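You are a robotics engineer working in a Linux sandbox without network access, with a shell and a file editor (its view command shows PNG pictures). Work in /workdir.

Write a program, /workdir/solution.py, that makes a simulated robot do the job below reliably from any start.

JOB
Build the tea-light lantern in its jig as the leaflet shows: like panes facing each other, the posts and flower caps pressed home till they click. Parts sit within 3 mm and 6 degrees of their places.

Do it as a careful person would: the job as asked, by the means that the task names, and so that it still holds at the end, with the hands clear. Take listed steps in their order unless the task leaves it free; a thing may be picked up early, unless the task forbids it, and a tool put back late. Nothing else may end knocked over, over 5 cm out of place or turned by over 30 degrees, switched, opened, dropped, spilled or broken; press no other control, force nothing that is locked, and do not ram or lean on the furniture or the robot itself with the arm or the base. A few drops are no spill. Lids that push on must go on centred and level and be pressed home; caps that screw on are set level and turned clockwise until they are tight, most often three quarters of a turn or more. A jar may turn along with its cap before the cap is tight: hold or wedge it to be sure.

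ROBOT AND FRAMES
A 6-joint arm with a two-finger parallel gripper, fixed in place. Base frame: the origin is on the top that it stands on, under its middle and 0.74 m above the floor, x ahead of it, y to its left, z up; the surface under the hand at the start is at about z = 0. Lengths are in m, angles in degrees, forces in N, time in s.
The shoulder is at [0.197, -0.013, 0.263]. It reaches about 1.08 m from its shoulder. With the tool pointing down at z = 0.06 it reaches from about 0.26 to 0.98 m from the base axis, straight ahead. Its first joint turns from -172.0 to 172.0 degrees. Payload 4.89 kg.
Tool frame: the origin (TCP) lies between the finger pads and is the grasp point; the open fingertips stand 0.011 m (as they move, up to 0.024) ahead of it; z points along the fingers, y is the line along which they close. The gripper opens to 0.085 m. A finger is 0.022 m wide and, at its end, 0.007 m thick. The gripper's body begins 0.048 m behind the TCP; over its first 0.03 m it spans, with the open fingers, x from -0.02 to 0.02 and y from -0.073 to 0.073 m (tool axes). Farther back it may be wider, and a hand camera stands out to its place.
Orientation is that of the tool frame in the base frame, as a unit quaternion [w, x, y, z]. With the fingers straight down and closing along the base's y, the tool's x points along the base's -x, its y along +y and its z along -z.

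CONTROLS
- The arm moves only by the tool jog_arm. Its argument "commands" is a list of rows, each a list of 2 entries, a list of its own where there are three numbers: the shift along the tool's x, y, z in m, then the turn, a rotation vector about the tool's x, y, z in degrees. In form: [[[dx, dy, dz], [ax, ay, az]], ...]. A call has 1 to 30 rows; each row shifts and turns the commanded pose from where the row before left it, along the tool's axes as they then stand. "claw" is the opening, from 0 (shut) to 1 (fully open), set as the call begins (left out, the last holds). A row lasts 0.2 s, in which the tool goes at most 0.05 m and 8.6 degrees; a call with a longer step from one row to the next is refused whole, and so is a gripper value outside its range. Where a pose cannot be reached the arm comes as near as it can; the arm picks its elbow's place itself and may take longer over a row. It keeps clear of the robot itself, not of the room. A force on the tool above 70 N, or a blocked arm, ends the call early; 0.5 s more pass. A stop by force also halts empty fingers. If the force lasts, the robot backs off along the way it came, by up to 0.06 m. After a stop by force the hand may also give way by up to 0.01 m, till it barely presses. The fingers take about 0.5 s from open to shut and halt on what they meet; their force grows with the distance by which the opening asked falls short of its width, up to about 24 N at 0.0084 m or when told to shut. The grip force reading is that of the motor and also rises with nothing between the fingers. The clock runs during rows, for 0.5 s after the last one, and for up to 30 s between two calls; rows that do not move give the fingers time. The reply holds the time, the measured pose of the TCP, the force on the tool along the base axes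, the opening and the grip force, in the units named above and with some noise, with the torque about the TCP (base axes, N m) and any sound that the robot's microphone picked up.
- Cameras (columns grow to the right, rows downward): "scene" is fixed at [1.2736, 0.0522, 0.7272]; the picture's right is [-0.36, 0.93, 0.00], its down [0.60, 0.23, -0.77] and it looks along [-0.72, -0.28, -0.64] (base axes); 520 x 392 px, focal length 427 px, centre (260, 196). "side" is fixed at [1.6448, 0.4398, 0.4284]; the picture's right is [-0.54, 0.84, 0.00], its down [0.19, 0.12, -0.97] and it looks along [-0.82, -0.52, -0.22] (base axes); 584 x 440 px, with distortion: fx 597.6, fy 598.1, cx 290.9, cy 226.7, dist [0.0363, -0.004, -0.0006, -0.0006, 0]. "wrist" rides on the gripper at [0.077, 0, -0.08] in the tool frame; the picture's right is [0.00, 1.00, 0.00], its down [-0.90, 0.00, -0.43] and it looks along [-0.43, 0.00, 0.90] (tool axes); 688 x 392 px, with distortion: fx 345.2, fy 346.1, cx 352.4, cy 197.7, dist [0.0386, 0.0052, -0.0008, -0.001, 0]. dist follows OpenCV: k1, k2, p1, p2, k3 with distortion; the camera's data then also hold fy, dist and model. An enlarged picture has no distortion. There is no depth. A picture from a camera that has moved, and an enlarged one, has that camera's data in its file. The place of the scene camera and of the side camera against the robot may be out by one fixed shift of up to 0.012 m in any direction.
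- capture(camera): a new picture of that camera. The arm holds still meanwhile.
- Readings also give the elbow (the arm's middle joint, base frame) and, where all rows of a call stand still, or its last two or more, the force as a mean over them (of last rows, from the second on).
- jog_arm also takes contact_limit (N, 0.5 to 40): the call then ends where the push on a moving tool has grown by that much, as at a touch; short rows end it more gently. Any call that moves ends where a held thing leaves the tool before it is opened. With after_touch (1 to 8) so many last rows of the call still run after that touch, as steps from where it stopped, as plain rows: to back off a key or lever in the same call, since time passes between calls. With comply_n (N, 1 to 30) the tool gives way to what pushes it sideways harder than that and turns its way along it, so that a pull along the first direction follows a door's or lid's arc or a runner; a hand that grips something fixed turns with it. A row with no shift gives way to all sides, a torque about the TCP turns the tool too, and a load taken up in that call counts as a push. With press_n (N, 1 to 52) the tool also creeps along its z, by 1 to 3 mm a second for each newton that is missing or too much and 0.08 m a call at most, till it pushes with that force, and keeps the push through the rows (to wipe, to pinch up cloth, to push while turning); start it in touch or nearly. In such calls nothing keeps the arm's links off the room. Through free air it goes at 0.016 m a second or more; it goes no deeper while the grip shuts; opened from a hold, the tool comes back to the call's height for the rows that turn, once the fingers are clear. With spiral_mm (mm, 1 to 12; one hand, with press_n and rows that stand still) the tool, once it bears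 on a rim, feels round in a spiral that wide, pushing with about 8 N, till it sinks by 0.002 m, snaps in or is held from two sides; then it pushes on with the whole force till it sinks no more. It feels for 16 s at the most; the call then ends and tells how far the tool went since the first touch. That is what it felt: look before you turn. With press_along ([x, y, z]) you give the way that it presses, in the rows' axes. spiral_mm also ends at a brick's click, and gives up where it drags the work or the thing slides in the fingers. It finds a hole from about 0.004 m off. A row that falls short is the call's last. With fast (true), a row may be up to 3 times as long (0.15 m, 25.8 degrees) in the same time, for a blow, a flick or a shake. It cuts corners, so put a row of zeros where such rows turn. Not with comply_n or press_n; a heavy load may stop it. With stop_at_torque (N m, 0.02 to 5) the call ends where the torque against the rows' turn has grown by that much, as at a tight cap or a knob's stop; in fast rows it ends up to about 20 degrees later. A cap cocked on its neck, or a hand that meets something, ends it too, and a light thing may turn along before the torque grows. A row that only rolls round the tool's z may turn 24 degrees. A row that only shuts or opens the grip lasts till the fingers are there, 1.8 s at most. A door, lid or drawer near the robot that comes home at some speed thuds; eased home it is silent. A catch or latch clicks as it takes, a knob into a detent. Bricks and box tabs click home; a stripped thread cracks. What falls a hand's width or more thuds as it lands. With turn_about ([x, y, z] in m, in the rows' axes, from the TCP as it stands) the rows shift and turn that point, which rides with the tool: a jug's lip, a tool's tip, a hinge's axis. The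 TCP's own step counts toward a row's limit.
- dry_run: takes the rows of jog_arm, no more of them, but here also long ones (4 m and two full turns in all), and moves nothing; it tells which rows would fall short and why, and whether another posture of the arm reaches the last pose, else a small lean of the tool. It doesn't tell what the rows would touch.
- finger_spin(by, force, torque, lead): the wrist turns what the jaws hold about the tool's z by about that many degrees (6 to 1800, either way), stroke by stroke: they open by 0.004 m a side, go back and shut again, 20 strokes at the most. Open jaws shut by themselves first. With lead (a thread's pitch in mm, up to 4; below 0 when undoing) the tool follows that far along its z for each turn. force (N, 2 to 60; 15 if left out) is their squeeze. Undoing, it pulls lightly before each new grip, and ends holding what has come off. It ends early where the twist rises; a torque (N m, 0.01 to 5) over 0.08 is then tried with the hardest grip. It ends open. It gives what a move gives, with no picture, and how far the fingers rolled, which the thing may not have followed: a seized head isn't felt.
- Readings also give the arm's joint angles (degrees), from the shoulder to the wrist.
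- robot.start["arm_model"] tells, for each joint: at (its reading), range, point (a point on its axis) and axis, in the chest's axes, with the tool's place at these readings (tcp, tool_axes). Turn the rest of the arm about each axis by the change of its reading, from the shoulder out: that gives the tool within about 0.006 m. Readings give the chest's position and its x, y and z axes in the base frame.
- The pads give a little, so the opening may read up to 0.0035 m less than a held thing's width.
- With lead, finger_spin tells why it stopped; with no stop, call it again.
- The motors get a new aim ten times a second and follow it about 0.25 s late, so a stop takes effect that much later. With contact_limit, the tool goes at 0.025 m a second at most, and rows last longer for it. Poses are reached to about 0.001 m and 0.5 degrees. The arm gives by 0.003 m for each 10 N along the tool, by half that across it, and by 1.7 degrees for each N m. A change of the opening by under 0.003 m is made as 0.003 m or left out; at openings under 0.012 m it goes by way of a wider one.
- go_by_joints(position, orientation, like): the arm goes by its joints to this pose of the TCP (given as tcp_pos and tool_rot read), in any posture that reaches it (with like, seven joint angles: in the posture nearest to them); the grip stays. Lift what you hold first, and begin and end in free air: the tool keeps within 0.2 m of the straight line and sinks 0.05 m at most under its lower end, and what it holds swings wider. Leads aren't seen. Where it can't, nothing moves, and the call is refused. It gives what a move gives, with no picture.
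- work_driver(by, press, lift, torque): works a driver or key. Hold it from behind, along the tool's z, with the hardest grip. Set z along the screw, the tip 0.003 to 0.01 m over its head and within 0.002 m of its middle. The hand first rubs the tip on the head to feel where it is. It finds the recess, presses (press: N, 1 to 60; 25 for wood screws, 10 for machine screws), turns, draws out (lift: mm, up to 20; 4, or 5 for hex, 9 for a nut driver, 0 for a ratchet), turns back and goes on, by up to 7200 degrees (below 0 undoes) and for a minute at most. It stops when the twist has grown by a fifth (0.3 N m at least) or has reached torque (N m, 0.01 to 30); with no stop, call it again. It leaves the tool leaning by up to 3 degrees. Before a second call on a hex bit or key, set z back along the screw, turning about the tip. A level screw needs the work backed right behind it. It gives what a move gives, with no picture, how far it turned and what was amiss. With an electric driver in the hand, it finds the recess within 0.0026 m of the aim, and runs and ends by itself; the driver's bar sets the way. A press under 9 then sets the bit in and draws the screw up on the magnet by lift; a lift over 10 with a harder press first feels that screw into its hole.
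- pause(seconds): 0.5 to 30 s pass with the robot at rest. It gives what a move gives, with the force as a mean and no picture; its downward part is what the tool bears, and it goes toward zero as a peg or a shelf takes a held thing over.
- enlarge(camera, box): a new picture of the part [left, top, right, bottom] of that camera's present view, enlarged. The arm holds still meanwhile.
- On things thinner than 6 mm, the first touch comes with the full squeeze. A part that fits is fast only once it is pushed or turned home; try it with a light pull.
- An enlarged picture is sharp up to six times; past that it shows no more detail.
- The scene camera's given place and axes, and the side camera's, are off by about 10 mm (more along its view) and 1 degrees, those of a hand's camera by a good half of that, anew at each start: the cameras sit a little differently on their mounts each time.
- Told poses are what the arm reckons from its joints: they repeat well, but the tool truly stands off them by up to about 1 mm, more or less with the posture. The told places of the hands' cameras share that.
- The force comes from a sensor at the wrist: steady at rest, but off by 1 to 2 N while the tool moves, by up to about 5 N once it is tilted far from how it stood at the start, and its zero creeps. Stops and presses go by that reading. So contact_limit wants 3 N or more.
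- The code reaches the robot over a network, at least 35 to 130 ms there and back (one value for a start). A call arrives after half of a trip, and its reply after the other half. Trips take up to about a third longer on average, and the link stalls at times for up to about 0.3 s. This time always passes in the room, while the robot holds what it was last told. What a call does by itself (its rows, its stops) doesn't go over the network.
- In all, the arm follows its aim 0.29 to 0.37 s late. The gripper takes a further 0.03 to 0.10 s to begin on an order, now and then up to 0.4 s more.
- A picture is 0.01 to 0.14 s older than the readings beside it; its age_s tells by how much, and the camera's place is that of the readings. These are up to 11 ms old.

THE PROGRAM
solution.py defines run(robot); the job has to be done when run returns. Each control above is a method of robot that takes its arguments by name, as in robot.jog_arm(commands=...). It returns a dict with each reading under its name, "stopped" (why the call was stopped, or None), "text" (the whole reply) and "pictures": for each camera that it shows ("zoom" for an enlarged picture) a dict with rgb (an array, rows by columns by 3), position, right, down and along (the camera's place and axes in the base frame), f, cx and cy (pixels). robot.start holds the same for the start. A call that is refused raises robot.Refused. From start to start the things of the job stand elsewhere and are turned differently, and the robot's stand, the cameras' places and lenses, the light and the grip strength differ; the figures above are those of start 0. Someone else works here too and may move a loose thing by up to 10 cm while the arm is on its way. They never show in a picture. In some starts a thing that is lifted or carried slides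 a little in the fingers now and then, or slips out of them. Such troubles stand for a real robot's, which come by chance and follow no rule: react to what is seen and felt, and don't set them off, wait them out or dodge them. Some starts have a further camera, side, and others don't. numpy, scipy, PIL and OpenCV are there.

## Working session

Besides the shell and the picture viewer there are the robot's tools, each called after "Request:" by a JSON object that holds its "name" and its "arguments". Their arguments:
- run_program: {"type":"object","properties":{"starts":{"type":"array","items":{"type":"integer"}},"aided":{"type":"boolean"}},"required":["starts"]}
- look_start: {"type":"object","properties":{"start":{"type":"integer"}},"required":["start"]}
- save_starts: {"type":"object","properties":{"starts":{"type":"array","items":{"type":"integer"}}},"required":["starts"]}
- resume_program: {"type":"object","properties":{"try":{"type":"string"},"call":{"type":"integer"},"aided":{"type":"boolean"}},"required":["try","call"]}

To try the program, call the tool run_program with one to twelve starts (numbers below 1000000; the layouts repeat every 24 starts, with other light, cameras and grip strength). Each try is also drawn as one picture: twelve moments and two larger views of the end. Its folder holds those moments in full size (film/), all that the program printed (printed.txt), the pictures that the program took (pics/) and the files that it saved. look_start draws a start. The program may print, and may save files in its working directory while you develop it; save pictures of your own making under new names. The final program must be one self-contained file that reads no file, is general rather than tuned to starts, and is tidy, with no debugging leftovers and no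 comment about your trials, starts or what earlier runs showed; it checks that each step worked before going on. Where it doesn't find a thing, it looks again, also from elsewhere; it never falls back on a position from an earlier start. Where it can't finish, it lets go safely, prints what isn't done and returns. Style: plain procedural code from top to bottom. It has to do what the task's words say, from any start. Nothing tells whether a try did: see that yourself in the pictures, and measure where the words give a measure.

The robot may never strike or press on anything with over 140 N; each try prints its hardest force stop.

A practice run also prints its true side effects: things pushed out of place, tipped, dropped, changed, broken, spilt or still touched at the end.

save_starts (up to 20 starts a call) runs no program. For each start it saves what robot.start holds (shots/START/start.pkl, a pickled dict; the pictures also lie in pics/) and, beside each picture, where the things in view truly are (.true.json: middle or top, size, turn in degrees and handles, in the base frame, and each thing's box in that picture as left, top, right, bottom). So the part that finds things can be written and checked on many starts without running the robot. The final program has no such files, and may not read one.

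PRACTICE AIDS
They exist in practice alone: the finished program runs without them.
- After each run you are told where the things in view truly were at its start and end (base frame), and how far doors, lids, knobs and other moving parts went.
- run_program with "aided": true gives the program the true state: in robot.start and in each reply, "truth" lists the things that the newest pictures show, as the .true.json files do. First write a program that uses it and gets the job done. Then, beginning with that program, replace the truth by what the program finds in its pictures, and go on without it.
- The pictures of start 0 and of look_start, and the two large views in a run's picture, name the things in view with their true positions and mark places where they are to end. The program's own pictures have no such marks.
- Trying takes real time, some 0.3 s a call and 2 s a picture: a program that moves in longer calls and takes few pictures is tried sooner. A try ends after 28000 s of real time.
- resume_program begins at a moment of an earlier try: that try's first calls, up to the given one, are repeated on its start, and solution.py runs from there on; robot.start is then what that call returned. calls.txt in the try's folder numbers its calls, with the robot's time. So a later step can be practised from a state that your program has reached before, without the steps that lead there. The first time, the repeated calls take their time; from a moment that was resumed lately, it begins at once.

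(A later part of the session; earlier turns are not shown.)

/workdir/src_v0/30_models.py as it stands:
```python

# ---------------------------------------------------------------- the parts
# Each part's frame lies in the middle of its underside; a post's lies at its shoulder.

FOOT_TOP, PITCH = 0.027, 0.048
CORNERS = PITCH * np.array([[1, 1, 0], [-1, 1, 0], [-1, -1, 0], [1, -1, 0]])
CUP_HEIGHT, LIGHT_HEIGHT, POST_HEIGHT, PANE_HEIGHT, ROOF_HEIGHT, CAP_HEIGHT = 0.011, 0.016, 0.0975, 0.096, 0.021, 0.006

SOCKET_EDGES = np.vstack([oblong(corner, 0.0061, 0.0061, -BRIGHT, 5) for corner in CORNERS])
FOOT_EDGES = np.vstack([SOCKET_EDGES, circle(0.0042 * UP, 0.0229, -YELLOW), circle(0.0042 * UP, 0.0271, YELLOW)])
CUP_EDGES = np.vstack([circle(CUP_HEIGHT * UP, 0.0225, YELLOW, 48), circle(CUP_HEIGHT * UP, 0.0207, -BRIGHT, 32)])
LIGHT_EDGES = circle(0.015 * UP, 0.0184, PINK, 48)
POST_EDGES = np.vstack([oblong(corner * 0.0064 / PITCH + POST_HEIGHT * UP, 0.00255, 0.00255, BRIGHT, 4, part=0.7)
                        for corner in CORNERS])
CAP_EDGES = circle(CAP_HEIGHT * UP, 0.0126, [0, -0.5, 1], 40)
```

```bash
cd /workdir && cat src/25_search.py src/30_models.py
```

```text
# ---------------------------------------------------------------- finding things by their colours
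# A colour is the mean and spread of log red/green, log blue/green and log brightness, each taken
# against the table's own. A look is a list of patches: the colours that some points may show.

COLOURS = {"table": ((0.00, 0.00, 0.00), (0.10, 0.08, 0.35)), "dark": ((0.57, -0.22, -0.50), (0.10, 0.08, 0.28)),
           "wood": ((0.44, -0.29, 0.15), (0.07, 0.09, 0.25)), "post": ((0.58, -0.39, -0.15), (0.07, 0.09, 0.35)),
           "brass": ((0.56, -1.00, -0.35), (0.11, 0.28, 0.55)), "pink": ((0.66, 0.09, 0.27), (0.13, 0.07, 0.30)),
           "orange": ((0.82, -0.70, -0.05), (0.12, 0.20, 0.35)), "blue": ((-0.10, 0.45, -0.25), (0.16, 0.17, 0.40)),
           "white": ((0.31, 0.00, 0.35), (0.06, 0.06, 0.25)), "red": ((1.20, 0.10, -0.20), (0.30, 0.14, 0.45)),
           "gleam": ((0.30, -0.46, 0.36), (0.05, 0.16, 0.20)), "robot": ((0.26, 0.01, -0.80), (0.06, 0.06, 0.40))}


def colour_maps(view):
    """For each colour, how surely each pixel shows it. The panes' colours are spread, as they show edge-on."""
    if "maps" not in view:
        red, green, blue = np.moveaxis(np.log(cv2.GaussianBlur(view["rgb"].astype(np.float32), (0, 0), 0.6) + 10), 2, 0)
        shade = np.stack([red - green, blue - green, (red + green + blue) / 3], -1)
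        table = (shade[..., 0] < -0.12) & (np.abs(shade[..., 1]) < 0.18)
        shade -= np.median(shade[table], 0) if table.mean() > 0.02 else (-0.3, 0.0, 4.9)
        odds = {name: (1 + np.sum(((shade - mean) / spread) ** 2, -1) / 6) ** -4.5
                for name, (mean, spread) in COLOURS.items()}
        total = sum(odds.values()) + 0.003
        view["maps"] = {name: cv2.dilate(np.float32(odds[name] / total), np.ones((5, 5) if name in ("orange", "blue") else (1, 1)))
                        for name in odds}
    return view["maps"]


def likeness(view, look, places):
    """How well a thing at each of these places (x, y, yaw) would match the view, from 0 to 1."""
    maps, camera = colour_maps(view), lens(view)
    score = np.ones(len(places))
    for colours, points in look:
        alive = np.flatnonzero(score > 0.02)
        spots = np.exp(1j * np.radians(places[alive, 2:])) * (points[:, 0] + 1j * points[:, 1])
        world = np.stack([spots.real + places[alive, :1], spots.imag + places[alive, 1:2], 0 * spots.real + points[:, 2]], -1)
        chance = np.pad(np.minimum(1, sum(maps[name] for name in colours.split())), 1, constant_values=0.2)
        pixels = np.clip(np.rint(project(view, world, camera)) + 1, 0, np.array(chance.shape[::-1]) - 1).astype(int)
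        shown = np.zeros(len(places))
        shown[alive] = chance[pixels[..., 1], pixels[..., 0]].mean(1)
        score *= shown
    return score ** (1 / len(look))


def visible(view, look, T):
    """The share of a look that is in the picture and not behind the robot."""
    pixels = project(view, carry(T, np.vstack([points for _, points in look])))
    columns, rows = np.rint(pixels[in_picture(view, pixels)]).astype(int).T
    return np.sum(colour_maps(view)["robot"][rows, columns] < 0.5) / len(pixels)


def search(view, look, period, near, radius, step=0.008):
    """The best match of a look within a radius of a point: its pose and its likeness."""
    across = np.arange(-radius, radius + step / 2, step)
    spots = grid(across, across, [0])
    spots = spots[np.linalg.norm(spots, axis=1) <= radius] + [*near[:2], 0]
    colours, points = look[0]
    spots = spots[likeness(view, [(colours, points[:1])], spots) > 0.3]
    places = copies(grid([0], [0], np.arange(0, period or 1, 10)), spots)
    if not len(places):
        return np.eye(4), 0.0
    rough = likeness(view, [(colours, points[::1 + len(points) // 12]) for colours, points in look], places)
    places = places[np.argsort(-rough)[:100]]
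    for keep, shrink in ((12, 2), (4, 4), (2, 8), (1, 16)):
        places = places[np.argsort(-likeness(view, look, places))[:keep]]
        moves = grid([-1, 0, 1], [-1, 0, 1], [-1, 0, 1] if period else [0]) * [step, step, 10] / shrink
        places = copies(np.vstack([moves, 2 * moves]), places)
    scores = likeness(view, look, places)
    x, y, yaw = places[scores >= scores.max() - 0.002].mean(0)
    return pose((x, y, 0), yaw * UP), scores.max()


def ring(radius, z, count=16):
    return circle(z * UP, radius, ANY, count)[:, :3]


def disc(radius, z):
    return np.vstack([z * UP, ring(radius / 2, z, 7), ring(radius, z)])


def outline(half_x, half_y, z):
    return oblong(z * UP, half_x, half_y, ANY, 11, part=1.0)[:, :3]


# ---------------------------------------------------------------- the parts
# A part's frame lies in the middle of its underside, a post's at its shoulder. The frames of the
# foot, the stands and the leaflet lie on the table, the leaflet's under its lower edge.

FOOT_TOP, PITCH, POST_HEIGHT, PEG_TIP = 0.027, 0.048, 0.098, 0.107
CORNERS = PITCH * np.array([[1, 1, 0], [-1, 1, 0], [-1, -1, 0], [1, -1, 0]])
SHEET = pose(turn=(63.2, 0, 0))

RING_EDGES = np.vstack([circle(0.0312 * UP, 0.0229, -YELLOW), circle(0.0312 * UP, 0.0271, YELLOW)])
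SOCKET_EDGES = oblong(FOOT_TOP * UP, 0.0061, 0.0061, -BRIGHT, 5)
CUP_EDGES = np.vstack([circle(0.011 * UP, 0.0225, YELLOW, 48), circle(0.011 * UP, 0.0207, -BRIGHT, 32)])
LIGHT_EDGES = circle(0.016 * UP, 0.0183, PINK, 48)
CAP_EDGES = circle(0.0065 * UP, 0.01255, (0, -0.5, 1), 40)
RIB_EDGES = all_round(np.vstack([edge((0.009, 0.0045, POST_HEIGHT), (0.009, 0.0085, POST_HEIGHT), (1, 0, 0), ANY, 3),
                                 edge((0.004, 0.0045, POST_HEIGHT), (0.004, 0.0085, POST_HEIGHT), (-1, 0, 0), BRIGHT, 4)]))
POST_EDGES = np.vstack([RIB_EDGES, all_round(np.vstack([
    edge((0.009, 0.009, 0.003), (0.009, 0.009, 0.09), (0, 1, 0), ANY, 8, (1, 0, 0)),
    edge((0.009, 0.0022, 0.003), (0.009, 0.0022, 0.088), (0, -1, 0), BRIGHT, 6, (1, 0, 0)),
    edge((0.009, 0.0022, 0.094), (0.009, 0.004, POST_HEIGHT), (0, -1, 0), BRIGHT, 4, (1, 0, 0)),
    edge((0.009, 0.0066, 0), (0.009, 0.0082, 0), -UP, ANY, 8, (1, 0, 0))]))])
ROOF_EDGES = np.vstack([oblong(0.012 * UP, 0.066, 0.066, ANY, 10, SIDE_HIDDEN), oblong(0 * UP, 0.066, 0.066, ANY, 10, SIDE_SEEN),
                        oblong(0.012 * UP, 0.036, 0.036, ANY, 10, SIDE_SEEN), oblong(0 * UP, 0.036, 0.036, ANY, 10, SIDE_HIDDEN)]
                       + [circle(corner + 0.0195 * UP, 0.0128, BRIGHT, 20) for corner in CORNERS])

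# size: half length, half width, bottom and top.  turn: after how many degrees it fits again.
# width: between the pads.  sides: where along its y it may be held.  low: the fingertips' height on it.
# inset: how far up the pads its middle lies.  entry: how high over its seat it begins to go in.
# short: how far over its seat it may be let go.  lift: what clears its neighbours.
# play: how far off its seat it may look at the end.  press: the height of its top, if it has to click.
PARTS = {
    "cup": dict(edges=CUP_EDGES, size=(0.0225, 0.0225, 0, 0.011), turn=15, width=0.045, sides=[0], low=0.0025, inset=0.005,
                entry=0.0042, short=0.003, lift=0.04, play=0.0013, press=None),
    "tea light": dict(edges=LIGHT_EDGES, size=(0.019, 0.019, 0, 0.016), turn=15, width=0.038, sides=[0], low=0.007, inset=0.005,
                      entry=0.009, short=0.005, lift=0.04, play=0.0028, press=None),
    "post": dict(edges=POST_EDGES, size=(0.009, 0.009, -0.012, PEG_TIP), turn=90, width=0.018, sides=[0], low=0.061, inset=0.02,
                 entry=0.012, short=0.004, lift=0.13, play=0.002, press=PEG_TIP),
    "pane": dict(size=(0.0425, 0.0015, 0, 0.096), turn=180, width=0.003, sides=[0], low=0.072, inset=0.014,
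                 entry=PEG_TIP, short=0.008, lift=0.11, play=0.0025, press=None),
    "roof frame": dict(edges=ROOF_EDGES, size=(0.066, 0.066, 0, 0.012), turn=90, width=0.03, sides=[-0.051, 0.051], low=0.002,
                       inset=0.005, entry=0.009, short=0.004, lift=0.04, play=0.0018, press=None),
    "cap": dict(edges=CAP_EDGES, size=(0.016, 0.016, 0, 0.006), turn=15, width=0.031, sides=[0], low=-0.002, inset=0.005,
                entry=0.005, short=0.003, lift=0.03, play=0.002, press=0.006)}

# The stands' half length, half width and height, and the places of the parts in them.
STANDS = {"post": (0.11, 0.03, 0.020), "pane": (0.115, 0.052, 0.026), "cap": (0.105, 0.03, 0.016)}
SLOTS = {"post": grid(0.055 * np.arange(-1.5, 2), [0], [0.020]), "pane": grid([-0.0575, 0.0575], [-0.0285, 0.0285], [0.006]),
         "cap": grid(0.052 * np.arange(-1.5, 2), [0], [0.023])}

# The jig is screwed to a table in a corner. From the jig, facing the leaflet: the wall behind, the
# wall to the right, and the strip at the back where odds and ends stand, as boxes.
SURROUNDINGS = [((0, 1.45, 0), (3, 1, -1, 3)), ((1.78, 0, 0), (1, 3, -1, 3)), ((0, 0.4, 0), (0.8, 0.07, 0, 0.2))]


def pane_edges(colour):
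    """The edges of a pane as seen end on in its slot, and the corners of its near end, which show when it is held."""
    corners = np.vstack([edge((-0.0425, -0.0006, z), (-0.0425, 0.0006, z), (-1, 0, 0), shade, 10, (facing, 0, 0))
                         for z, shade, facing in ((0.096, ANY, -1), (0.096, colour, 1), (0, colour, -1))])
    sides = np.vstack([edge((0, 0.0015, 0.096), (0.04, 0.0015, 0.096), (0, 1, 0), colour, 7),
                       edge((0.0425, 0.0015, 0.025), (0.0425, 0.0015, 0.094), (0, 1, 0), colour, 8, (1, 0, 0))])
    return dict(edges=np.vstack([all_round(sides, 180), corners[:20], placed(spin(180), corners[:20])]), corners=corners)


def step(kind, seat, **details):
    return dict(PARTS[kind], kind=kind, seat=seat, **details)


# The leaflet's steps, with each part's seat in the foot's frame.
STEPS = ([step("cup", pose(FOOT_TOP * UP)), step("tea light", pose((FOOT_TOP + 0.002) * UP))]
         + [step("post", pose(corner + FOOT_TOP * UP)) for corner in CORNERS]
         + [step("pane", spin(yaw) @ pose((0, PITCH, FOOT_TOP)), colour=name, **pane_edges(colour))
            for name, colour, yaws in (("orange", ORANGE, (0, 180)), ("blue", BLUE, (90, 270))) for yaw in yaws]
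         + [step("roof frame", pose((FOOT_TOP + POST_HEIGHT) * UP))]
         + [step("cap", pose(corner + (FOOT_TOP + POST_HEIGHT + 0.016) * UP)) for corner in CORNERS])


def look_of(name):
    """The look of a thing or of its stand, and after how many degrees it looks the same again."""
    if name == "foot":
        return [("dark", np.vstack([disc(0.014, FOOT_TOP), outline(0.035, 0.035, FOOT_TOP)])),
                ("dark", outline(0.062, 0.062, FOOT_TOP)), ("wood", outline(0.087, 0.087, 0.009)),
                ("table", outline(0.106, 0.106, 0.004))], 90
    if name == "leaflet":
        return [("white", carry(SHEET, grid([0, -0.2, -0.1, 0.1, 0.2], [0.004, 0.01], [0]))),
                ("white", carry(SHEET, grid(np.linspace(-0.2, 0.2, 9), np.linspace(0.01, 0.29, 7), [0]))),
                ("white", carry(SHEET, grid([-0.204, 0.204], np.linspace(0.01, 0.29, 9), [0]))),
                ("table wood", grid(np.linspace(-0.2, 0.2, 11), [-0.012], [0])),
                ("table", grid([-0.225, 0.225], [0, 0.02], [0]))], 360
    if name == "cup":
        return [("brass gleam", disc(0.019, 0.008)), ("table wood", ring(0.029, 0.006))], 0
    if name == "tea light":
        return [("pink", disc(0.0155, 0.016)), ("table wood", ring(0.028, 0.010))], 0
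    if name == "roof frame":
        return [("table", np.vstack([0.012 * UP, outline(0.027, 0.027, 0.008)])), ("dark", outline(0.04, 0.04, 0.012)),
                ("dark", outline(0.063, 0.063, 0.012)), ("wood post", copies(disc(0.009, 0.021), CORNERS)),
                ("table", outline(0.075, 0.075, 0.006))], 90
    half_x, half_y, top = STANDS[name]
    colours, points = {"post": ("post dark", grid([-0.005, 0.005], [-0.005, 0.005], [0.035, 0.065, 0.09])),
                       "pane": ("orange blue", grid([-0.038, 0.038], [0], [0.03, 0.05, 0.07, 0.09])),
                       "cap": ("white red pink", disc(0.009, 0.006))}[name]
    return [("wood " + colours, np.vstack([top * UP, outline(half_x - 0.012, half_y - 0.012, top)])),
            (colours, copies(points, waiting[name])), ("wood orange blue", outline(half_x - 0.004, half_y - 0.004, top)),
            ("table orange blue", outline(half_x + 0.010, half_y + 0.010, top / 2))], 360


def edges_of(name):
    """The edges of a loose thing or of its stand."""
    if name not in STANDS:
        return PARTS[name]["edges"]
    half_x, half_y, top = STANDS[name]
    return np.vstack([oblong(top * UP, half_x, half_y, WARM, 12, SIDE_HIDDEN), oblong(0 * UP, half_x, half_y, WARM, 12, SIDE_SEEN)])


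def lantern_edges():
    """The edges that show the foot's pose at the present stage."""
    kinds = [part["kind"] for part in built]
    if "roof frame" in kinds:
        return placed(built[kinds.index("roof frame")]["seat"], ROOF_EDGES)
    return np.vstack([RING_EDGES] + [placed(pose(corner + FOOT_TOP * UP), RIB_EDGES) if k < kinds.count("post")
                                     else placed(pose(corner), SOCKET_EDGES) for k, corner in enumerate(CORNERS)])
```

```bash
cd /workdir && cat src/40_plan.py src/50_look.py
```

```text
# ---------------------------------------------------------------- choosing poses and ways

def posture(T):
    """For a tool pose: the first and last joints, the stretch from shoulder to wrist, and the arm's links as balls."""
    wrist = T[:3, 3] - TOOL_LENGTH * T[:3, 2]
    x, y, _ = wrist - AXIS
    swing = np.arctan2(y, x) - np.arcsin(min(1.0, SIDE_OFFSET / np.hypot(x, y)))
    out, left = np.array([np.cos(swing), np.sin(swing), 0]), np.array([-np.sin(swing), np.cos(swing), 0])
    link = np.cross(T[:3, 2], left)
    link /= np.linalg.norm(link)
    knuckle = wrist - WRIST_LINK * link
    ahead, above = (knuckle - AXIS) @ out, knuckle[2] - SHOULDER_Z
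    stretch = np.hypot(ahead, above) * np.sign(ahead)
    roll = np.arctan2(np.cross(link, -T[:3, 0]) @ T[:3, 2], -link @ T[:3, 0])
    bend = np.arccos(np.clip((stretch ** 2 + UPPER_ARM ** 2 - FOREARM ** 2) / (2 * stretch * UPPER_ARM), -1, 1))
    rise = np.arctan2(above, ahead) + bend
    elbow = AXIS + SHOULDER_Z * UP + UPPER_ARM * (np.cos(rise) * out + np.sin(rise) * UP)
    links = np.vstack([wrist, knuckle, np.linspace(knuckle - SIDE_OFFSET * left, elbow, 5), elbow + 0.15 * left])
    return np.degrees(swing), np.degrees(roll), stretch, np.c_[links, [0.06] * 7 + [0.08]]


def hand_balls(opening, load=None):
    """Fingers, gripper, camera and any load (a part and its pose) as balls in the tool frame: x, y, z, radius."""
    finger = [(0.007, 0.0035, 0.004, 0.004), (0.007, 0.004, 0.012, 0.004), (0.005, 0.006, 0.021, 0.006),
              (0.005, 0.007, 0.032, 0.007), (0.004, 0.016, 0.052, 0.015)]
    balls = [(x * sx, (opening / 2 + y) * sy, fingertip(opening) - back, radius)
             for x, y, back, radius in finger for sx in (-1, 1) for sy in (-1, 1)]
    balls += [(0, (0.04 + opening / 6) * sy, -0.06, 0.022) for sy in (-1, 1)]
    balls += [(0, 0, -back, 0.042) for back in (0.09, 0.13, 0.17)] + [(0.078, 0, -0.093, 0.03)]
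    if load:
        half_x, half_y, bottom, top = load[0]["size"]
        corners = carry(load[1], grid(np.linspace(-half_x, half_x, 5), np.linspace(-half_y, half_y, 5), [bottom, top]))
        balls += np.c_[corners, np.zeros(len(corners))].tolist()
    return np.array(balls)


def obstacles(but=None):
    """What stands on the table as boxes (inverse poses, half sizes), leaving out a part at this pose."""
    boxes = [(np.eye(4), (3, 3, -1, 0)), (pose((0, -0.05, 0)), (0.135, 0.19, 0, 0.1))]
    if "foot" in known and "leaflet" in known:
        table = max((known["foot"] @ spin(yaw) for yaw in range(0, 360, 90)), key=lambda T: (inverse(T) @ known["leaflet"])[1, 3])
        boxes += [(table @ pose(middle), size) for middle, size in SURROUNDINGS]
    parts = [(part["kind"], known["foot"] @ part["seat"]) for part in built]
    for name, T in known.items():
        if name == "foot":
            boxes += [(T, (0.095, 0.095, 0, 0.009)), (T, (0.08, 0.08, 0, FOOT_TOP))]
        elif name == "leaflet":
            boxes += [(T @ SHEET @ pose((0, 0.15, 0)), (0.225, 0.16, -0.02, 0.008)), (T @ pose((0, 0.14, 0)), (0.22, 0.06, 0, 0.14))]
        else:
            parts += [(name, T @ pose(slot)) for slot in waiting[name]]
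            if name in STANDS:
                boxes.append((T, (*STANDS[name][:2], 0, STANDS[name][2])))
    boxes += [(T, PARTS[kind]["size"]) for kind, T in parts if but is None or gap(T, but) > 0.001]
    return (np.array([inverse(raised(T, 0) @ pose((low + high) / 2 * UP)) for T, (_, _, low, high) in boxes]),
            np.array([(x, y, (high - low) / 2) for _, (x, y, low, high) in boxes]))


def room(T, balls, boxes):
    """The distance from each box to the hand and the arm at a tool pose."""
    balls = np.vstack([np.c_[carry(T, balls[:, :3]), balls[:, 3]], posture(T)[3]])
    frames, halves = boxes
    local = balls[:, :3] @ frames[:, :3, :3].transpose(0, 2, 1) + frames[:, None, :3, 3]
    outside = np.abs(local) - halves[:, None]
    return (np.linalg.norm(np.maximum(outside, 0), axis=2) + np.minimum(outside.max(2), 0) - balls[:, 3]).min(1)


def strain(T):
    """What a tool pose costs for being near the arm's limits; infinite if it is out of reach."""
    swing, roll, stretch, _ = posture(T)
    if not (0.17 < stretch < 0.808 and abs(roll) < 172 and abs(swing) < 125):
        return np.inf
    return max(0, stretch - 0.77, 0.22 - stretch) * 50 + max(0, abs(roll) - 150) / 40


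def cost(T, balls, boxes):
    """What a tool pose costs for strain, for crowding, and for the wrist's turn from where it is now."""
    total = strain(T)
    if total < np.inf:
        distances = room(T, balls, boxes)
        total += np.inf if distances.min() < 0.0005 else 4 * np.sum(np.maximum(0, 1 - distances / 0.02) ** 2)
    return total + abs(posture(T)[1] - posture(now["aim"])[1]) / 400


def easiest(choices):
    """The choice (cost, ...) that costs least, without its cost."""
    best = min(choices, key=lambda choice: choice[0], default=[np.inf])
    if best[0] == np.inf:
        raise Trouble("the hand has no room or reach for it")
    return best[1:]


def within_reach(T):
    """The pose, drawn in or pushed out until the arm reaches it."""
    out = (T[:3, 3] - AXIS) * [1, 1, 0]
    for _ in range(20):
        stretch = posture(T)[2]
        if 0.17 < stretch < 0.808:
            break
        T = shifted(T, out / np.linalg.norm(out) * (0.01 if stretch < 0.5 else -0.01))
    return T


def arc(A, B, bulge):
    """A way round the base that keeps the last joint inside its range, and swings out by the bulge."""
    def terms(T):
        x, y, z = T[:3, 3] - AXIS
        heading = np.degrees(np.arctan2(-T[0, 1], T[1, 1]))
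        swing, roll, _, _ = posture(T)
        rest = turn_of(inverse(hand((0, 0, 0), heading)) @ T)
        return np.array([np.arctan2(y, x), np.hypot(x, y), z, swing - roll + wrap(heading - swing + roll), *rest])

    def between(k):
        bearing, radius, z, heading, *rest = a + (b - a) * k
        radius += bulge * np.sin(np.pi * k)
        return hand(AXIS + [radius * np.cos(bearing), radius * np.sin(bearing), z], heading) @ pose(turn=rest)

    a, b = terms(A), terms(B)
    length = np.linalg.norm((b - a)[:3] * [max(a[1], b[1]), 1, 1]) + 2 * bulge
    count = int(max(1, np.ceil(length / 0.04), np.ceil(np.linalg.norm((b - a)[3:]) / 8)))
    return [within_reach(between(k)) for k in np.arange(1, count + 1) / count]


def way_to(goal, balls):
    """The lowest way to a pose that keeps well clear of everything, or else the least crowded one.
    Longer ways pass above all the parts."""
    ends, boxes, crowded = (now["aim"], goal), obstacles(), []
    at_ends = [room(T, balls, boxes) for T in ends]
    far = np.hypot(*(goal - ends[0])[:2, 3]) > 0.12
    for height, bulge in grid(np.arange(0.17 if far else 0.05, 0.5, 0.04), [0, 0.08]):
        A, B = (within_reach(raised(T, max(0, height - (carry(T, balls[:, :3])[:, 2] - balls[:, 3]).min()))) for T in ends)
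        way = line(ends[0], A) + arc(A, B, bulge) + line(B, goal)
        way = [T for before, T in zip([ends[0]] + way, way) if not np.allclose(before, T, atol=1e-5)]
        free = np.array([room(T, balls, boxes) for T in way + [goal]])
        wish = [np.minimum(*(there + 0.2 * gap(T, end) for end, there in zip(ends, at_ends))) for T in way + [goal]]
        lack = (np.minimum(wish, 0.025) - free).max()
        if lack < 0.003:
            return way
        if np.all(free > np.minimum(0.01, np.minimum(*at_ends)) - 0.003):
            crowded.append((lack, way))
    return easiest(crowded)[0]


def travel(goal, opening=None):
    """Go to a pose through free air and come to rest there."""
    balls = hand_balls(max(now["width"], opening or 0), now["load"])
    if move(*way_to(goal, balls), rest=4, opening=opening) or gap(goal, now["at"]) > 0.012:
        raise Trouble("the arm did not get where it was sent")


# ---------------------------------------------------------------- looking for things

def wanted():
    return ["leaflet"] + [kind for kind in PARTS if len(waiting[kind])]


def guess(name):
    """Take a thing's rough place from a new picture of the scene camera."""
    if "scene" not in now:
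        now["scene"] = view_of(now["robot"].capture(camera="scene")["pictures"]["scene"])
    region = ((0.45, 0), 0.9) if name == "foot" else (known["foot"][:2, 3], 0.32 if name == "leaflet" else 0.64)
    T, score = search(now["scene"], *look_of(name), *region)
    if score > 0.5:
        known[name] = T
    return score > 0.5


def viewpoint(target, distance, heading, tilt=0.0):
    T = hand((0, 0, 0), heading, tilt)
    return shifted(T, target - carry(T, LENS_AT + distance * LENS_AXES[:, 2]))


def look_at(name, target, distance):
    """Look down on a point for a thing, and note the other things that show well. Tells if it was found."""
    balls, boxes = hand_balls(FULL_OPENING), obstacles()
    poses = [(viewpoint(target, distance, heading, tilt), tilt) for heading in range(0, 360, 20) for tilt in (-20, -10, 0, 15, 30)]
    travel(*easiest((cost(T, balls, boxes) + abs(tilt + 10) / 40, T) for T, tilt in poses), FULL_OPENING)
    view = snap()
    now.pop("scene", None)
    for other in dict.fromkeys([name] + wanted()):
        look, period = look_of(other)
        if other != name and other in known and visible(view, look, known[other]) < 0.9:
            continue
        T, score = search(view, look, period, *((known[other][:2, 3], 0.14) if other in known else (target, 0.5)))
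        if score > (0.6 if other == name else 0.68) and visible(view, look, T) > (0.75 if other == name else 0.9):
            known[other], seen_in[other] = T, view
            if other in PARTS:
                known[other] = fit([view], edges_of(other), T, "xyc", (0.006, 0.004, 0.002))[0]
    return seen_in.get(name) is view


def locate(name):
    """Find a thing with the wrist camera: where it is believed to be, else where the scene camera
    shows it, else from places all over the table."""
    distance, centre = (0.55, (0, 0.06, 0.12)) if name == "leaflet" else (0.38, (0, 0, 0.03))
    for _ in range(2):
        if name in known or guess(name):
            if look_at(name, carry(known[name], centre), distance):
                return
            del known[name]
    for radius, bearing in grid([0.5, 0.8], [0, -35, -70, 35]):
        if look_at(name, radius * spin(bearing)[:3, 0], 0.5) and look_at(name, carry(known[name], centre), distance):
            return
        known.pop(name, None)
    raise Trouble(f"the {name} was not found")


def calibrate():
    """Find the foot's exact pose, and how the wrist camera sits on its mount, from views all round."""
    foot, views = known["foot"], []
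    out = np.degrees(np.arctan2(foot[1, 3], foot[0, 3]))
    for heading, aside, distance in ((90, 0, 0.28), (90, 0, 0.17), (0, -0.1, 0.27), (0, 0.1, 0.27), (0, 0, 0.17), (-90, 0, 0.17), (-90, 0, 0.28)):
        T = viewpoint(carry(foot, FOOT_TOP * UP) + aside * spin(out)[:3, 1], distance, out + heading)
        if cost(T, hand_balls(FULL_OPENING), obstacles()) < 3:
            travel(T)
            views.append(snap(carry(foot, CORNERS + FOOT_TOP * UP), 0.025))
    foot, share, mount = fit(views, lantern_edges(), foot, "xyc", (0.008, 0.005, 0.003, 0.0015, 0.0008), now["mount"])
    if share < 0.5:
        raise Trouble("the foot could not be measured")
    known["foot"], now["mount"] = foot, mount


def survey():
    """Find everything, so that the hand can keep clear of it."""
    move(within_reach(raised(now["at"], max(0, 0.34 - now["at"][2, 3]))))
    if guess("foot"):
        for name in wanted():
            guess(name)
    locate("foot")
    calibrate()
    seen_in.clear()
    for name in wanted():
        if name not in seen_in:
            locate(name)
```

```bash
cd /workdir && cat src/60_job.py src/dev.py mk.sh ed.py
```

```text
# ---------------------------------------------------------------- the steps

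def grip_on(part, side, tilt):
    """The tool's pose in a part's frame; a tilted finger holds a flat part with its lower corner."""
    corner = 0.012 * np.sin(np.radians(tilt)) * (part["inset"] < 0.01)
    T = hand((0, side, 0), 0, tilt) @ pose((-corner, 0, part["inset"] - fingertip(part["width"])))
    tips = hand_balls(part["width"])[:4]
    return raised(T, part["low"] - (carry(T, tips[:, :3])[:, 2] - tips[:, 3]).min())


def opening_for(part):
    return part["width"] + 0.014


def hover_for(part):
    """How far over a grip the fingertips clear the part."""
    return part["size"][3] - part["low"] + 0.025


def ways_in(part, held):
    """Each way round that a held part can be set in: its cost, and the seat turned that way."""
    balls, boxes = hand_balls(opening_for(part)), obstacles()
    turned = [part["seat"] @ spin(yaw) for yaw in range(0, 360, part["turn"])]
    return [(cost(known["foot"] @ T @ inverse(held), balls, boxes), T) for T in turned]


def colour_at(slot):
    T = known["pane"] @ pose(slot)
    pixels = project(seen_in["pane"], carry(T, grid(np.linspace(-0.04, 0.04, 9), [0], [0.093])))
    columns, rows = np.rint(pixels[in_picture(seen_in["pane"], pixels)]).astype(int).T
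    return max(("orange", "blue"), key=lambda colour: colour_maps(seen_in["pane"])[colour][rows, columns].sum())


def choose_grip(part):
    """The easiest of the waiting parts: its number, its pose turned for the grip, and the grip."""
    kind, balls = part["kind"], hand_balls(opening_for(part))
    places = [(number, known[kind] @ pose(slot)) for number, slot in enumerate(waiting[kind])
              if kind != "pane" or colour_at(slot) == part["colour"]]
    choices = []
    for tilt in (0, -10, 10, -20, 20, -30, 30, -40, 40):
        if choices and min(choice[0] for choice in choices) < abs(tilt) / 8:
            break
        for side in part["sides"]:
            grip = grip_on(part, side, tilt)
            later = min(choice[0] for choice in ways_in(part, inverse(grip))) / 4 + abs(tilt) / 8
            for number, place in places:
                boxes = obstacles(but=place)
                for T in (place @ spin(yaw) for yaw in range(0, 360, part["turn"])):
                    choices.append((later + cost(T @ grip, balls, boxes) + strain(raised(T @ grip, part["lift"])), number, T, grip))
    return easiest(choices)


def pick(part):
    """Find a waiting part, measure it, grip it and lift it clear."""
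    kind = part["kind"]
    locate(kind)
    number, place, grip = choose_grip(part)
    travel(raised(place @ grip, hover_for(part)), opening_for(part))
    free = "xy" if part["turn"] < 90 else "xyac" if kind == "pane" else "xyc"
    found, share = measure(part["edges"], place, free, grid([0, -0.002, 0.002], [0, -0.002, 0.002, -0.004, 0.004], [0]))
    if share < 0.35:
        raise Trouble(f"the {kind} is not where it was seen")
    grasp = pose((*found[:2, 3], place[2, 3]), np.degrees(np.arctan2(found[1, 0], found[0, 0])) * UP) @ grip
    now["aim"] = now["at"]
    move(raised(grasp, hover_for(part) - 0.015))
    if move(grasp, step=0.005, contact_limit=5):
        raise Trouble(f"the fingers met something on their way to the {kind}")
    move(rest=1, opening=0)
    if abs(now["width"] - part["width"]) > min(0.004, part["width"] / 2):
        raise Trouble(f"the fingers did not close on the {kind}")
    now["load"], now["source"] = (part, inverse(grip)), grasp
    move(raised(grasp, 0.025), step=0.01)
    move(raised(grasp, part["lift"]), step=0.03)
    return number


def measure_load():
    """Measure how the part sits in the fingers, where it may have slid."""
    part, held = now["load"]
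    believed = now["at"] @ held
    if part["kind"] == "pane":
        pivot = pose((part["low"] + 0.01) * UP)
        found, share = measure(placed(inverse(pivot), part["corners"]), believed @ pivot, "zb", reach=0.008)
        found = found @ inverse(pivot)
    else:
        free = "xyzb" if part["turn"] < 90 else "xyzabc"
        found, share = measure(part["edges"], believed, free, grid([0, -0.003, 0.003], [0], [0, -0.003, 0.003, -0.006]))
    if share > 0.3:
        now["load"] = part, inverse(now["at"]) @ found


def measure_lantern():
    """Follow the foot through the play that it has in its jig."""
    foot, share = measure(lantern_edges(), known["foot"], "xyc")
    if share > 0.3 and gap(foot, known["foot"]) < 0.003:
        known["foot"] = foot


def set_in(part):
    """Bring the held part over its seat and lower it in, feeling for the way if it lands on an edge."""
    seat, = easiest(ways_in(*now["load"]))

    def tool_at(height):
        return raised(known["foot"] @ seat @ inverse(now["load"][1]), height)

    def height():
        return (inverse(known["foot"] @ seat) @ now["at"] @ now["load"][1])[2, 3]

    for _ in range(3):
        travel(tool_at(part["entry"] + 0.032))
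        measure_load()
        measure_lantern()
        now["aim"] = now["at"]
        move(tool_at(part["entry"] + 0.006), rest=3)
        now["aim"] = now["at"]
        move(tool_at(part["entry"] + 0.003), tool_at(-0.002), step=0.005, contact_limit=5)
        feel = {}
        while part["kind"] != "pane" and height() > part["short"]:
            before = height()
            move(rest=4, press_n=8, press_along=(-now["at"][2, :3]).tolist(), **feel)
            if before - height() < 0.0015 and feel:
                break
            feel = {"spiral_mm": 3} if before - height() < 0.0015 else {}
        if height() < part["short"]:
            now["load"] = None
            move(rest=1, opening=opening_for(part))
            move(raised(now["at"], hover_for(part)), rest=4)
            return seat
        move(raised(now["at"], part["entry"] + 0.02 - height()), step=0.01)
    raise Trouble(f"the {part['kind']} would not go in")


def check(part, seat):
    """See that a part sits on its seat."""
    place = known["foot"] @ seat
    found, share = measure(part["edges"], place, "xy")
    if share < 0.25 or gap(found, place) > part["play"]:
        raise Trouble(f"the {part['kind']} does not sit right")


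def press_home(part):
    """Press on a part with the shut fingers until it clicks."""
    place = known["foot"] @ part["seat"]
    top = carry(place, (part["press"] + fingertip(0)) * UP)
    balls, boxes = hand_balls(0), obstacles(but=place)
    heading = np.degrees(np.arctan2(-now["at"][0, 1], now["at"][1, 1]))
    T, = easiest((cost(T, balls, boxes), T) for T in (hand(top, heading + turn) for turn in range(0, 360, 30)))
    move(raised(T, 0.02), raised(T, 0.01), opening=0, rest=3)
    now["aim"] = now["at"]
    if move(raised(T, 0.005), raised(T, -0.004), step=0.004, contact_limit=4):
        for force in (20, 28, 36):
            move(rest=3, press_n=force)
            if now["clicked"]:
                break
    move(raised(now["at"], 0.04))
    if not now["clicked"]:
        raise Trouble(f"the {part['kind']} did not click home")


def back_off():
    """Open the empty fingers a little and rise clear."""
    move(rest=1, opening=now["width"] + 0.012)
    move(within_reach(raised(now["at"], np.clip(0.2 - now["at"][2, 3], 0.02, 0.07))))


def install(part):
    kind = part["kind"]
    for attempts_left in range(2, -1, -1):
        try:
            number = pick(part)
            rest, waiting[kind] = waiting[kind], np.delete(waiting[kind], number, 0)
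            now["clicked"] = False
            try:
                turned = set_in(part)
            except Trouble:
                waiting[kind] = rest
                raise
            break
        except Trouble as trouble:
            print(f"{kind}: {trouble}")
            if not attempts_left or now["load"]:
                raise
            back_off()
    built.append(part)
    check(part, turned)
    if part["press"]:
        press_home(part)


def run(robot):
    for table in (now, known, seen_in, waiting, built):
        table.clear()
    now.update(robot=robot, load=None, mount=np.eye(4))
    read(robot.start)
    now["aim"] = now["at"]
    waiting.update({kind: SLOTS.get(kind, np.zeros((1, 3))) for kind in PARTS})
    try:
        survey()
        for part in STEPS:
            install(part)
        print("The lantern is built.")
    except Trouble as trouble:
        print(f"Stopped: {trouble}.")
    back_off()


# ================= dev only
import pickle, time as _time, traceback
LOG=[]; _T0=_time.process_time()
def ps(T): return f"{(T[:3,3]*1000).round(1).tolist()} {turn_of(T).round(1).tolist()}"
_read=read
def read(reply):
    now['reply']=reply
    if reply.get('heard') or (reply['stopped'] and 'changed by' not in reply['stopped']): say('  !',reply.get('heard'),(reply['stopped'] or '')[:60],reply['tcp_pos'])
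    if 'left the tool' in str(reply['stopped']) or reply.get('heard') not in (None,'snap'):
        now['robot'].pause(seconds=1); say('  DROP from',(now['source'][:3,3]*1000).round().tolist() if 'source' in now else '')
        for cam in ('wrist','scene'):
            r=now['robot'].capture(camera=cam); LOG.append(dict(tag='drop '+cam,c=view_of(r['pictures'][cam],now['at'] if cam=='wrist' else None),mount=now['mount'],at=now['at'],load=now['load'],known=dict(known),waiting=dict(waiting),built=list(built),truth=r.get('truth'),t=reply['time_s']))
            say('   ',[(t['centre'],t['tilt']) for t in r.get('truth') or [] if now['kind'].split()[0] in t['name']])
    k=[k for k in reply if 'reach' in k]
    if k: say('  !',k)
    return _read(reply)
def say(*a): LOG.append(dict(tag='say',text=' '.join(map(str,a)))); OUT.append(f"{now.get('reply',{}).get('time_s',0):5.0f} "+' '.join(map(str,a)))
OUT=[]
import sys as _sys
def caller(k=2):
    f=_sys._getframe(k); o=[]
    while f and len(o)<2:
        if f.f_code.co_name not in('measure','snap','<genexpr>','<lambda>'): o.append(f.f_code.co_name)
        f=f.f_back
    return o[0]
_snap=snap
def snap(around=None,margin=.008):
    v=_snap(around,margin); LOG.append(dict(tag=caller()+' '+now.get('kind',''),c=dict(v),mount=now['mount'],at=now['at'],load=now['load'],known=dict(known),waiting=dict(waiting),built=list(built),truth=now['reply'].get('truth'),t=now['reply']['time_s'])); return v
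_measure=measure
def measure(model,T,free,*a,**k):
    F,s,*rest=_measure(model,T,free,*a,**k); LOG[-1].update(model=model,T=T,free=free,found=F,share=s); n=sum('c' in e for e in LOG)-1; tr=''
    if caller()=='pick' and LOG[-1]['truth']: tr=versus(F)
    say(f'  #{n}',caller(),ps(inverse(T)@F),f'{s:.2f}',tr); return (F,s,*rest)
def nearest(T):
    sz=PARTS[now['kind']]['size']; c=(sz[2]+sz[3])/2*UP if now['kind']!='roof frame' else .0105*UP
    L=[t for t in now['reply'].get('truth') or [] if now['kind'].split()[0] in t['name'] and 'stand' not in t['name'] and 'rack' not in t['name']]
    return (min(L,key=lambda t:np.linalg.norm(t['centre']-carry(T,c))) if L else None),c
def versus(T):
    t,c=nearest(T)
    return f"| true-est {((carry(inverse(T),t['centre'])-c)*1000).round(1).tolist()} t{t['tilt']}" if t else ''
_measure_load=measure_load
def measure_load():
    _measure_load(); OUT[-1]+=versus(now['at']@now['load'][1])
_search=search
def search(view,look,period,near,radius,**k):
    T,s=_search(view,look,period,near,radius,**k); fl=_sys._getframe(1).f_locals; name=fl.get('other',fl.get('name')); now.setdefault('sr',[]).append(f"{name[:4]} {s:.2f}"+(f" d{gap(T,known[name])*1000:.0f}" if name in known else '')); return T,s
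_look_at=look_at
def look_at(*a,**k):
    if now.get('sr'): say('  guess',', '.join(now.pop('sr')))
    v=_look_at(*a,**k); say(f"  #{sum('c' in e for e in LOG)-1} look",', '.join(now.pop('sr',[]))); return v
_move=move
def move(*p,**k):
    r=_move(*p,**k)
    if ('contact_limit' in k or 'press_n' in k) and caller()!='pick' or r:
        h=''
        if now['load'] and 'seat' in now: d=inverse(known['foot']@now['seat'])@now['at']@now['load'][1]; h=(d[:3,3]*1000).round(1).tolist()
        say('  ',caller(),'spiral' if 'spiral_mm' in k else k.get('press_n','touch'),r,h,round(now['at'][2,3]*1000,1),now['reply']['ft_force'])
    return r
_choose=choose_grip
def choose_grip(*a):
    n,T,g=_choose(*a); G=T@g; p=posture(G); say('  grip',n,(T[:2,3]*1000).round(),'tilt',round(np.degrees(np.arcsin(g[0,2]))),'roll',round(p[1]),'stretch',round(p[2],3),'room',(np.sort(room(G,hand_balls(opening_for(a[0])),obstacles(but=T)))[:3]*1000).round()); return n,T,g
_install=install
def install(part):
    now['kind']=part['kind']; now['seat']=part['seat']; say(part['kind'],part.get('colour','')); return _install(part)
_calibrate=calibrate
def calibrate():
    _calibrate(); say('calibrated',ps(known['foot']),ps(now['mount']))
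_print=print
def print(*a): say('>>',*a); _print(*a)
_run=run
def run(robot):
    try: _run(robot)
    except Exception: _print(traceback.format_exc()[-900:]); say(traceback.format_exc())
    finally:
        pickle.dump([e for e in LOG if 'c' in e],open('log.pkl','wb')); open('out.txt','w').write('\n'.join(OUT)+f'\ncpu {_time.process_time()-_T0:.0f}\n')
cd /workdir; cat src/[0-9]*.py src/dev.py > solution.py; python3 -m py_compile solution.py
import glob
def rep(a,b,count=1):
    hits=[f for f in sorted(glob.glob('/workdir/src/*.py')) if a in open(f).read()]
    if len(hits)>1: hits=[h for h in hits if "dev" not in h]
    assert len(hits)==1,(a[:60],hits)
    s=open(hits[0]).read(); assert count==0 or s.count(a)==count,(a[:60],s.count(a)); open(hits[0],'w').write(s.replace(a,b))
def redef(name,new):
    import re
    for f in sorted(glob.glob('/workdir/src/[0-9]*.py')):
        s=open(f).read(); m=re.search(r'^def '+name+r'\(.*?(?=^\S|\Z)',s,re.S|re.M)
        if m:
            tail=m.group(0)[len(m.group(0).rstrip('\n')):]
            open(f,'w').write(s[:m.start()]+(new.strip('\n')+tail if new.strip() else '')+s[m.end():]); return
    raise KeyError(name)
```

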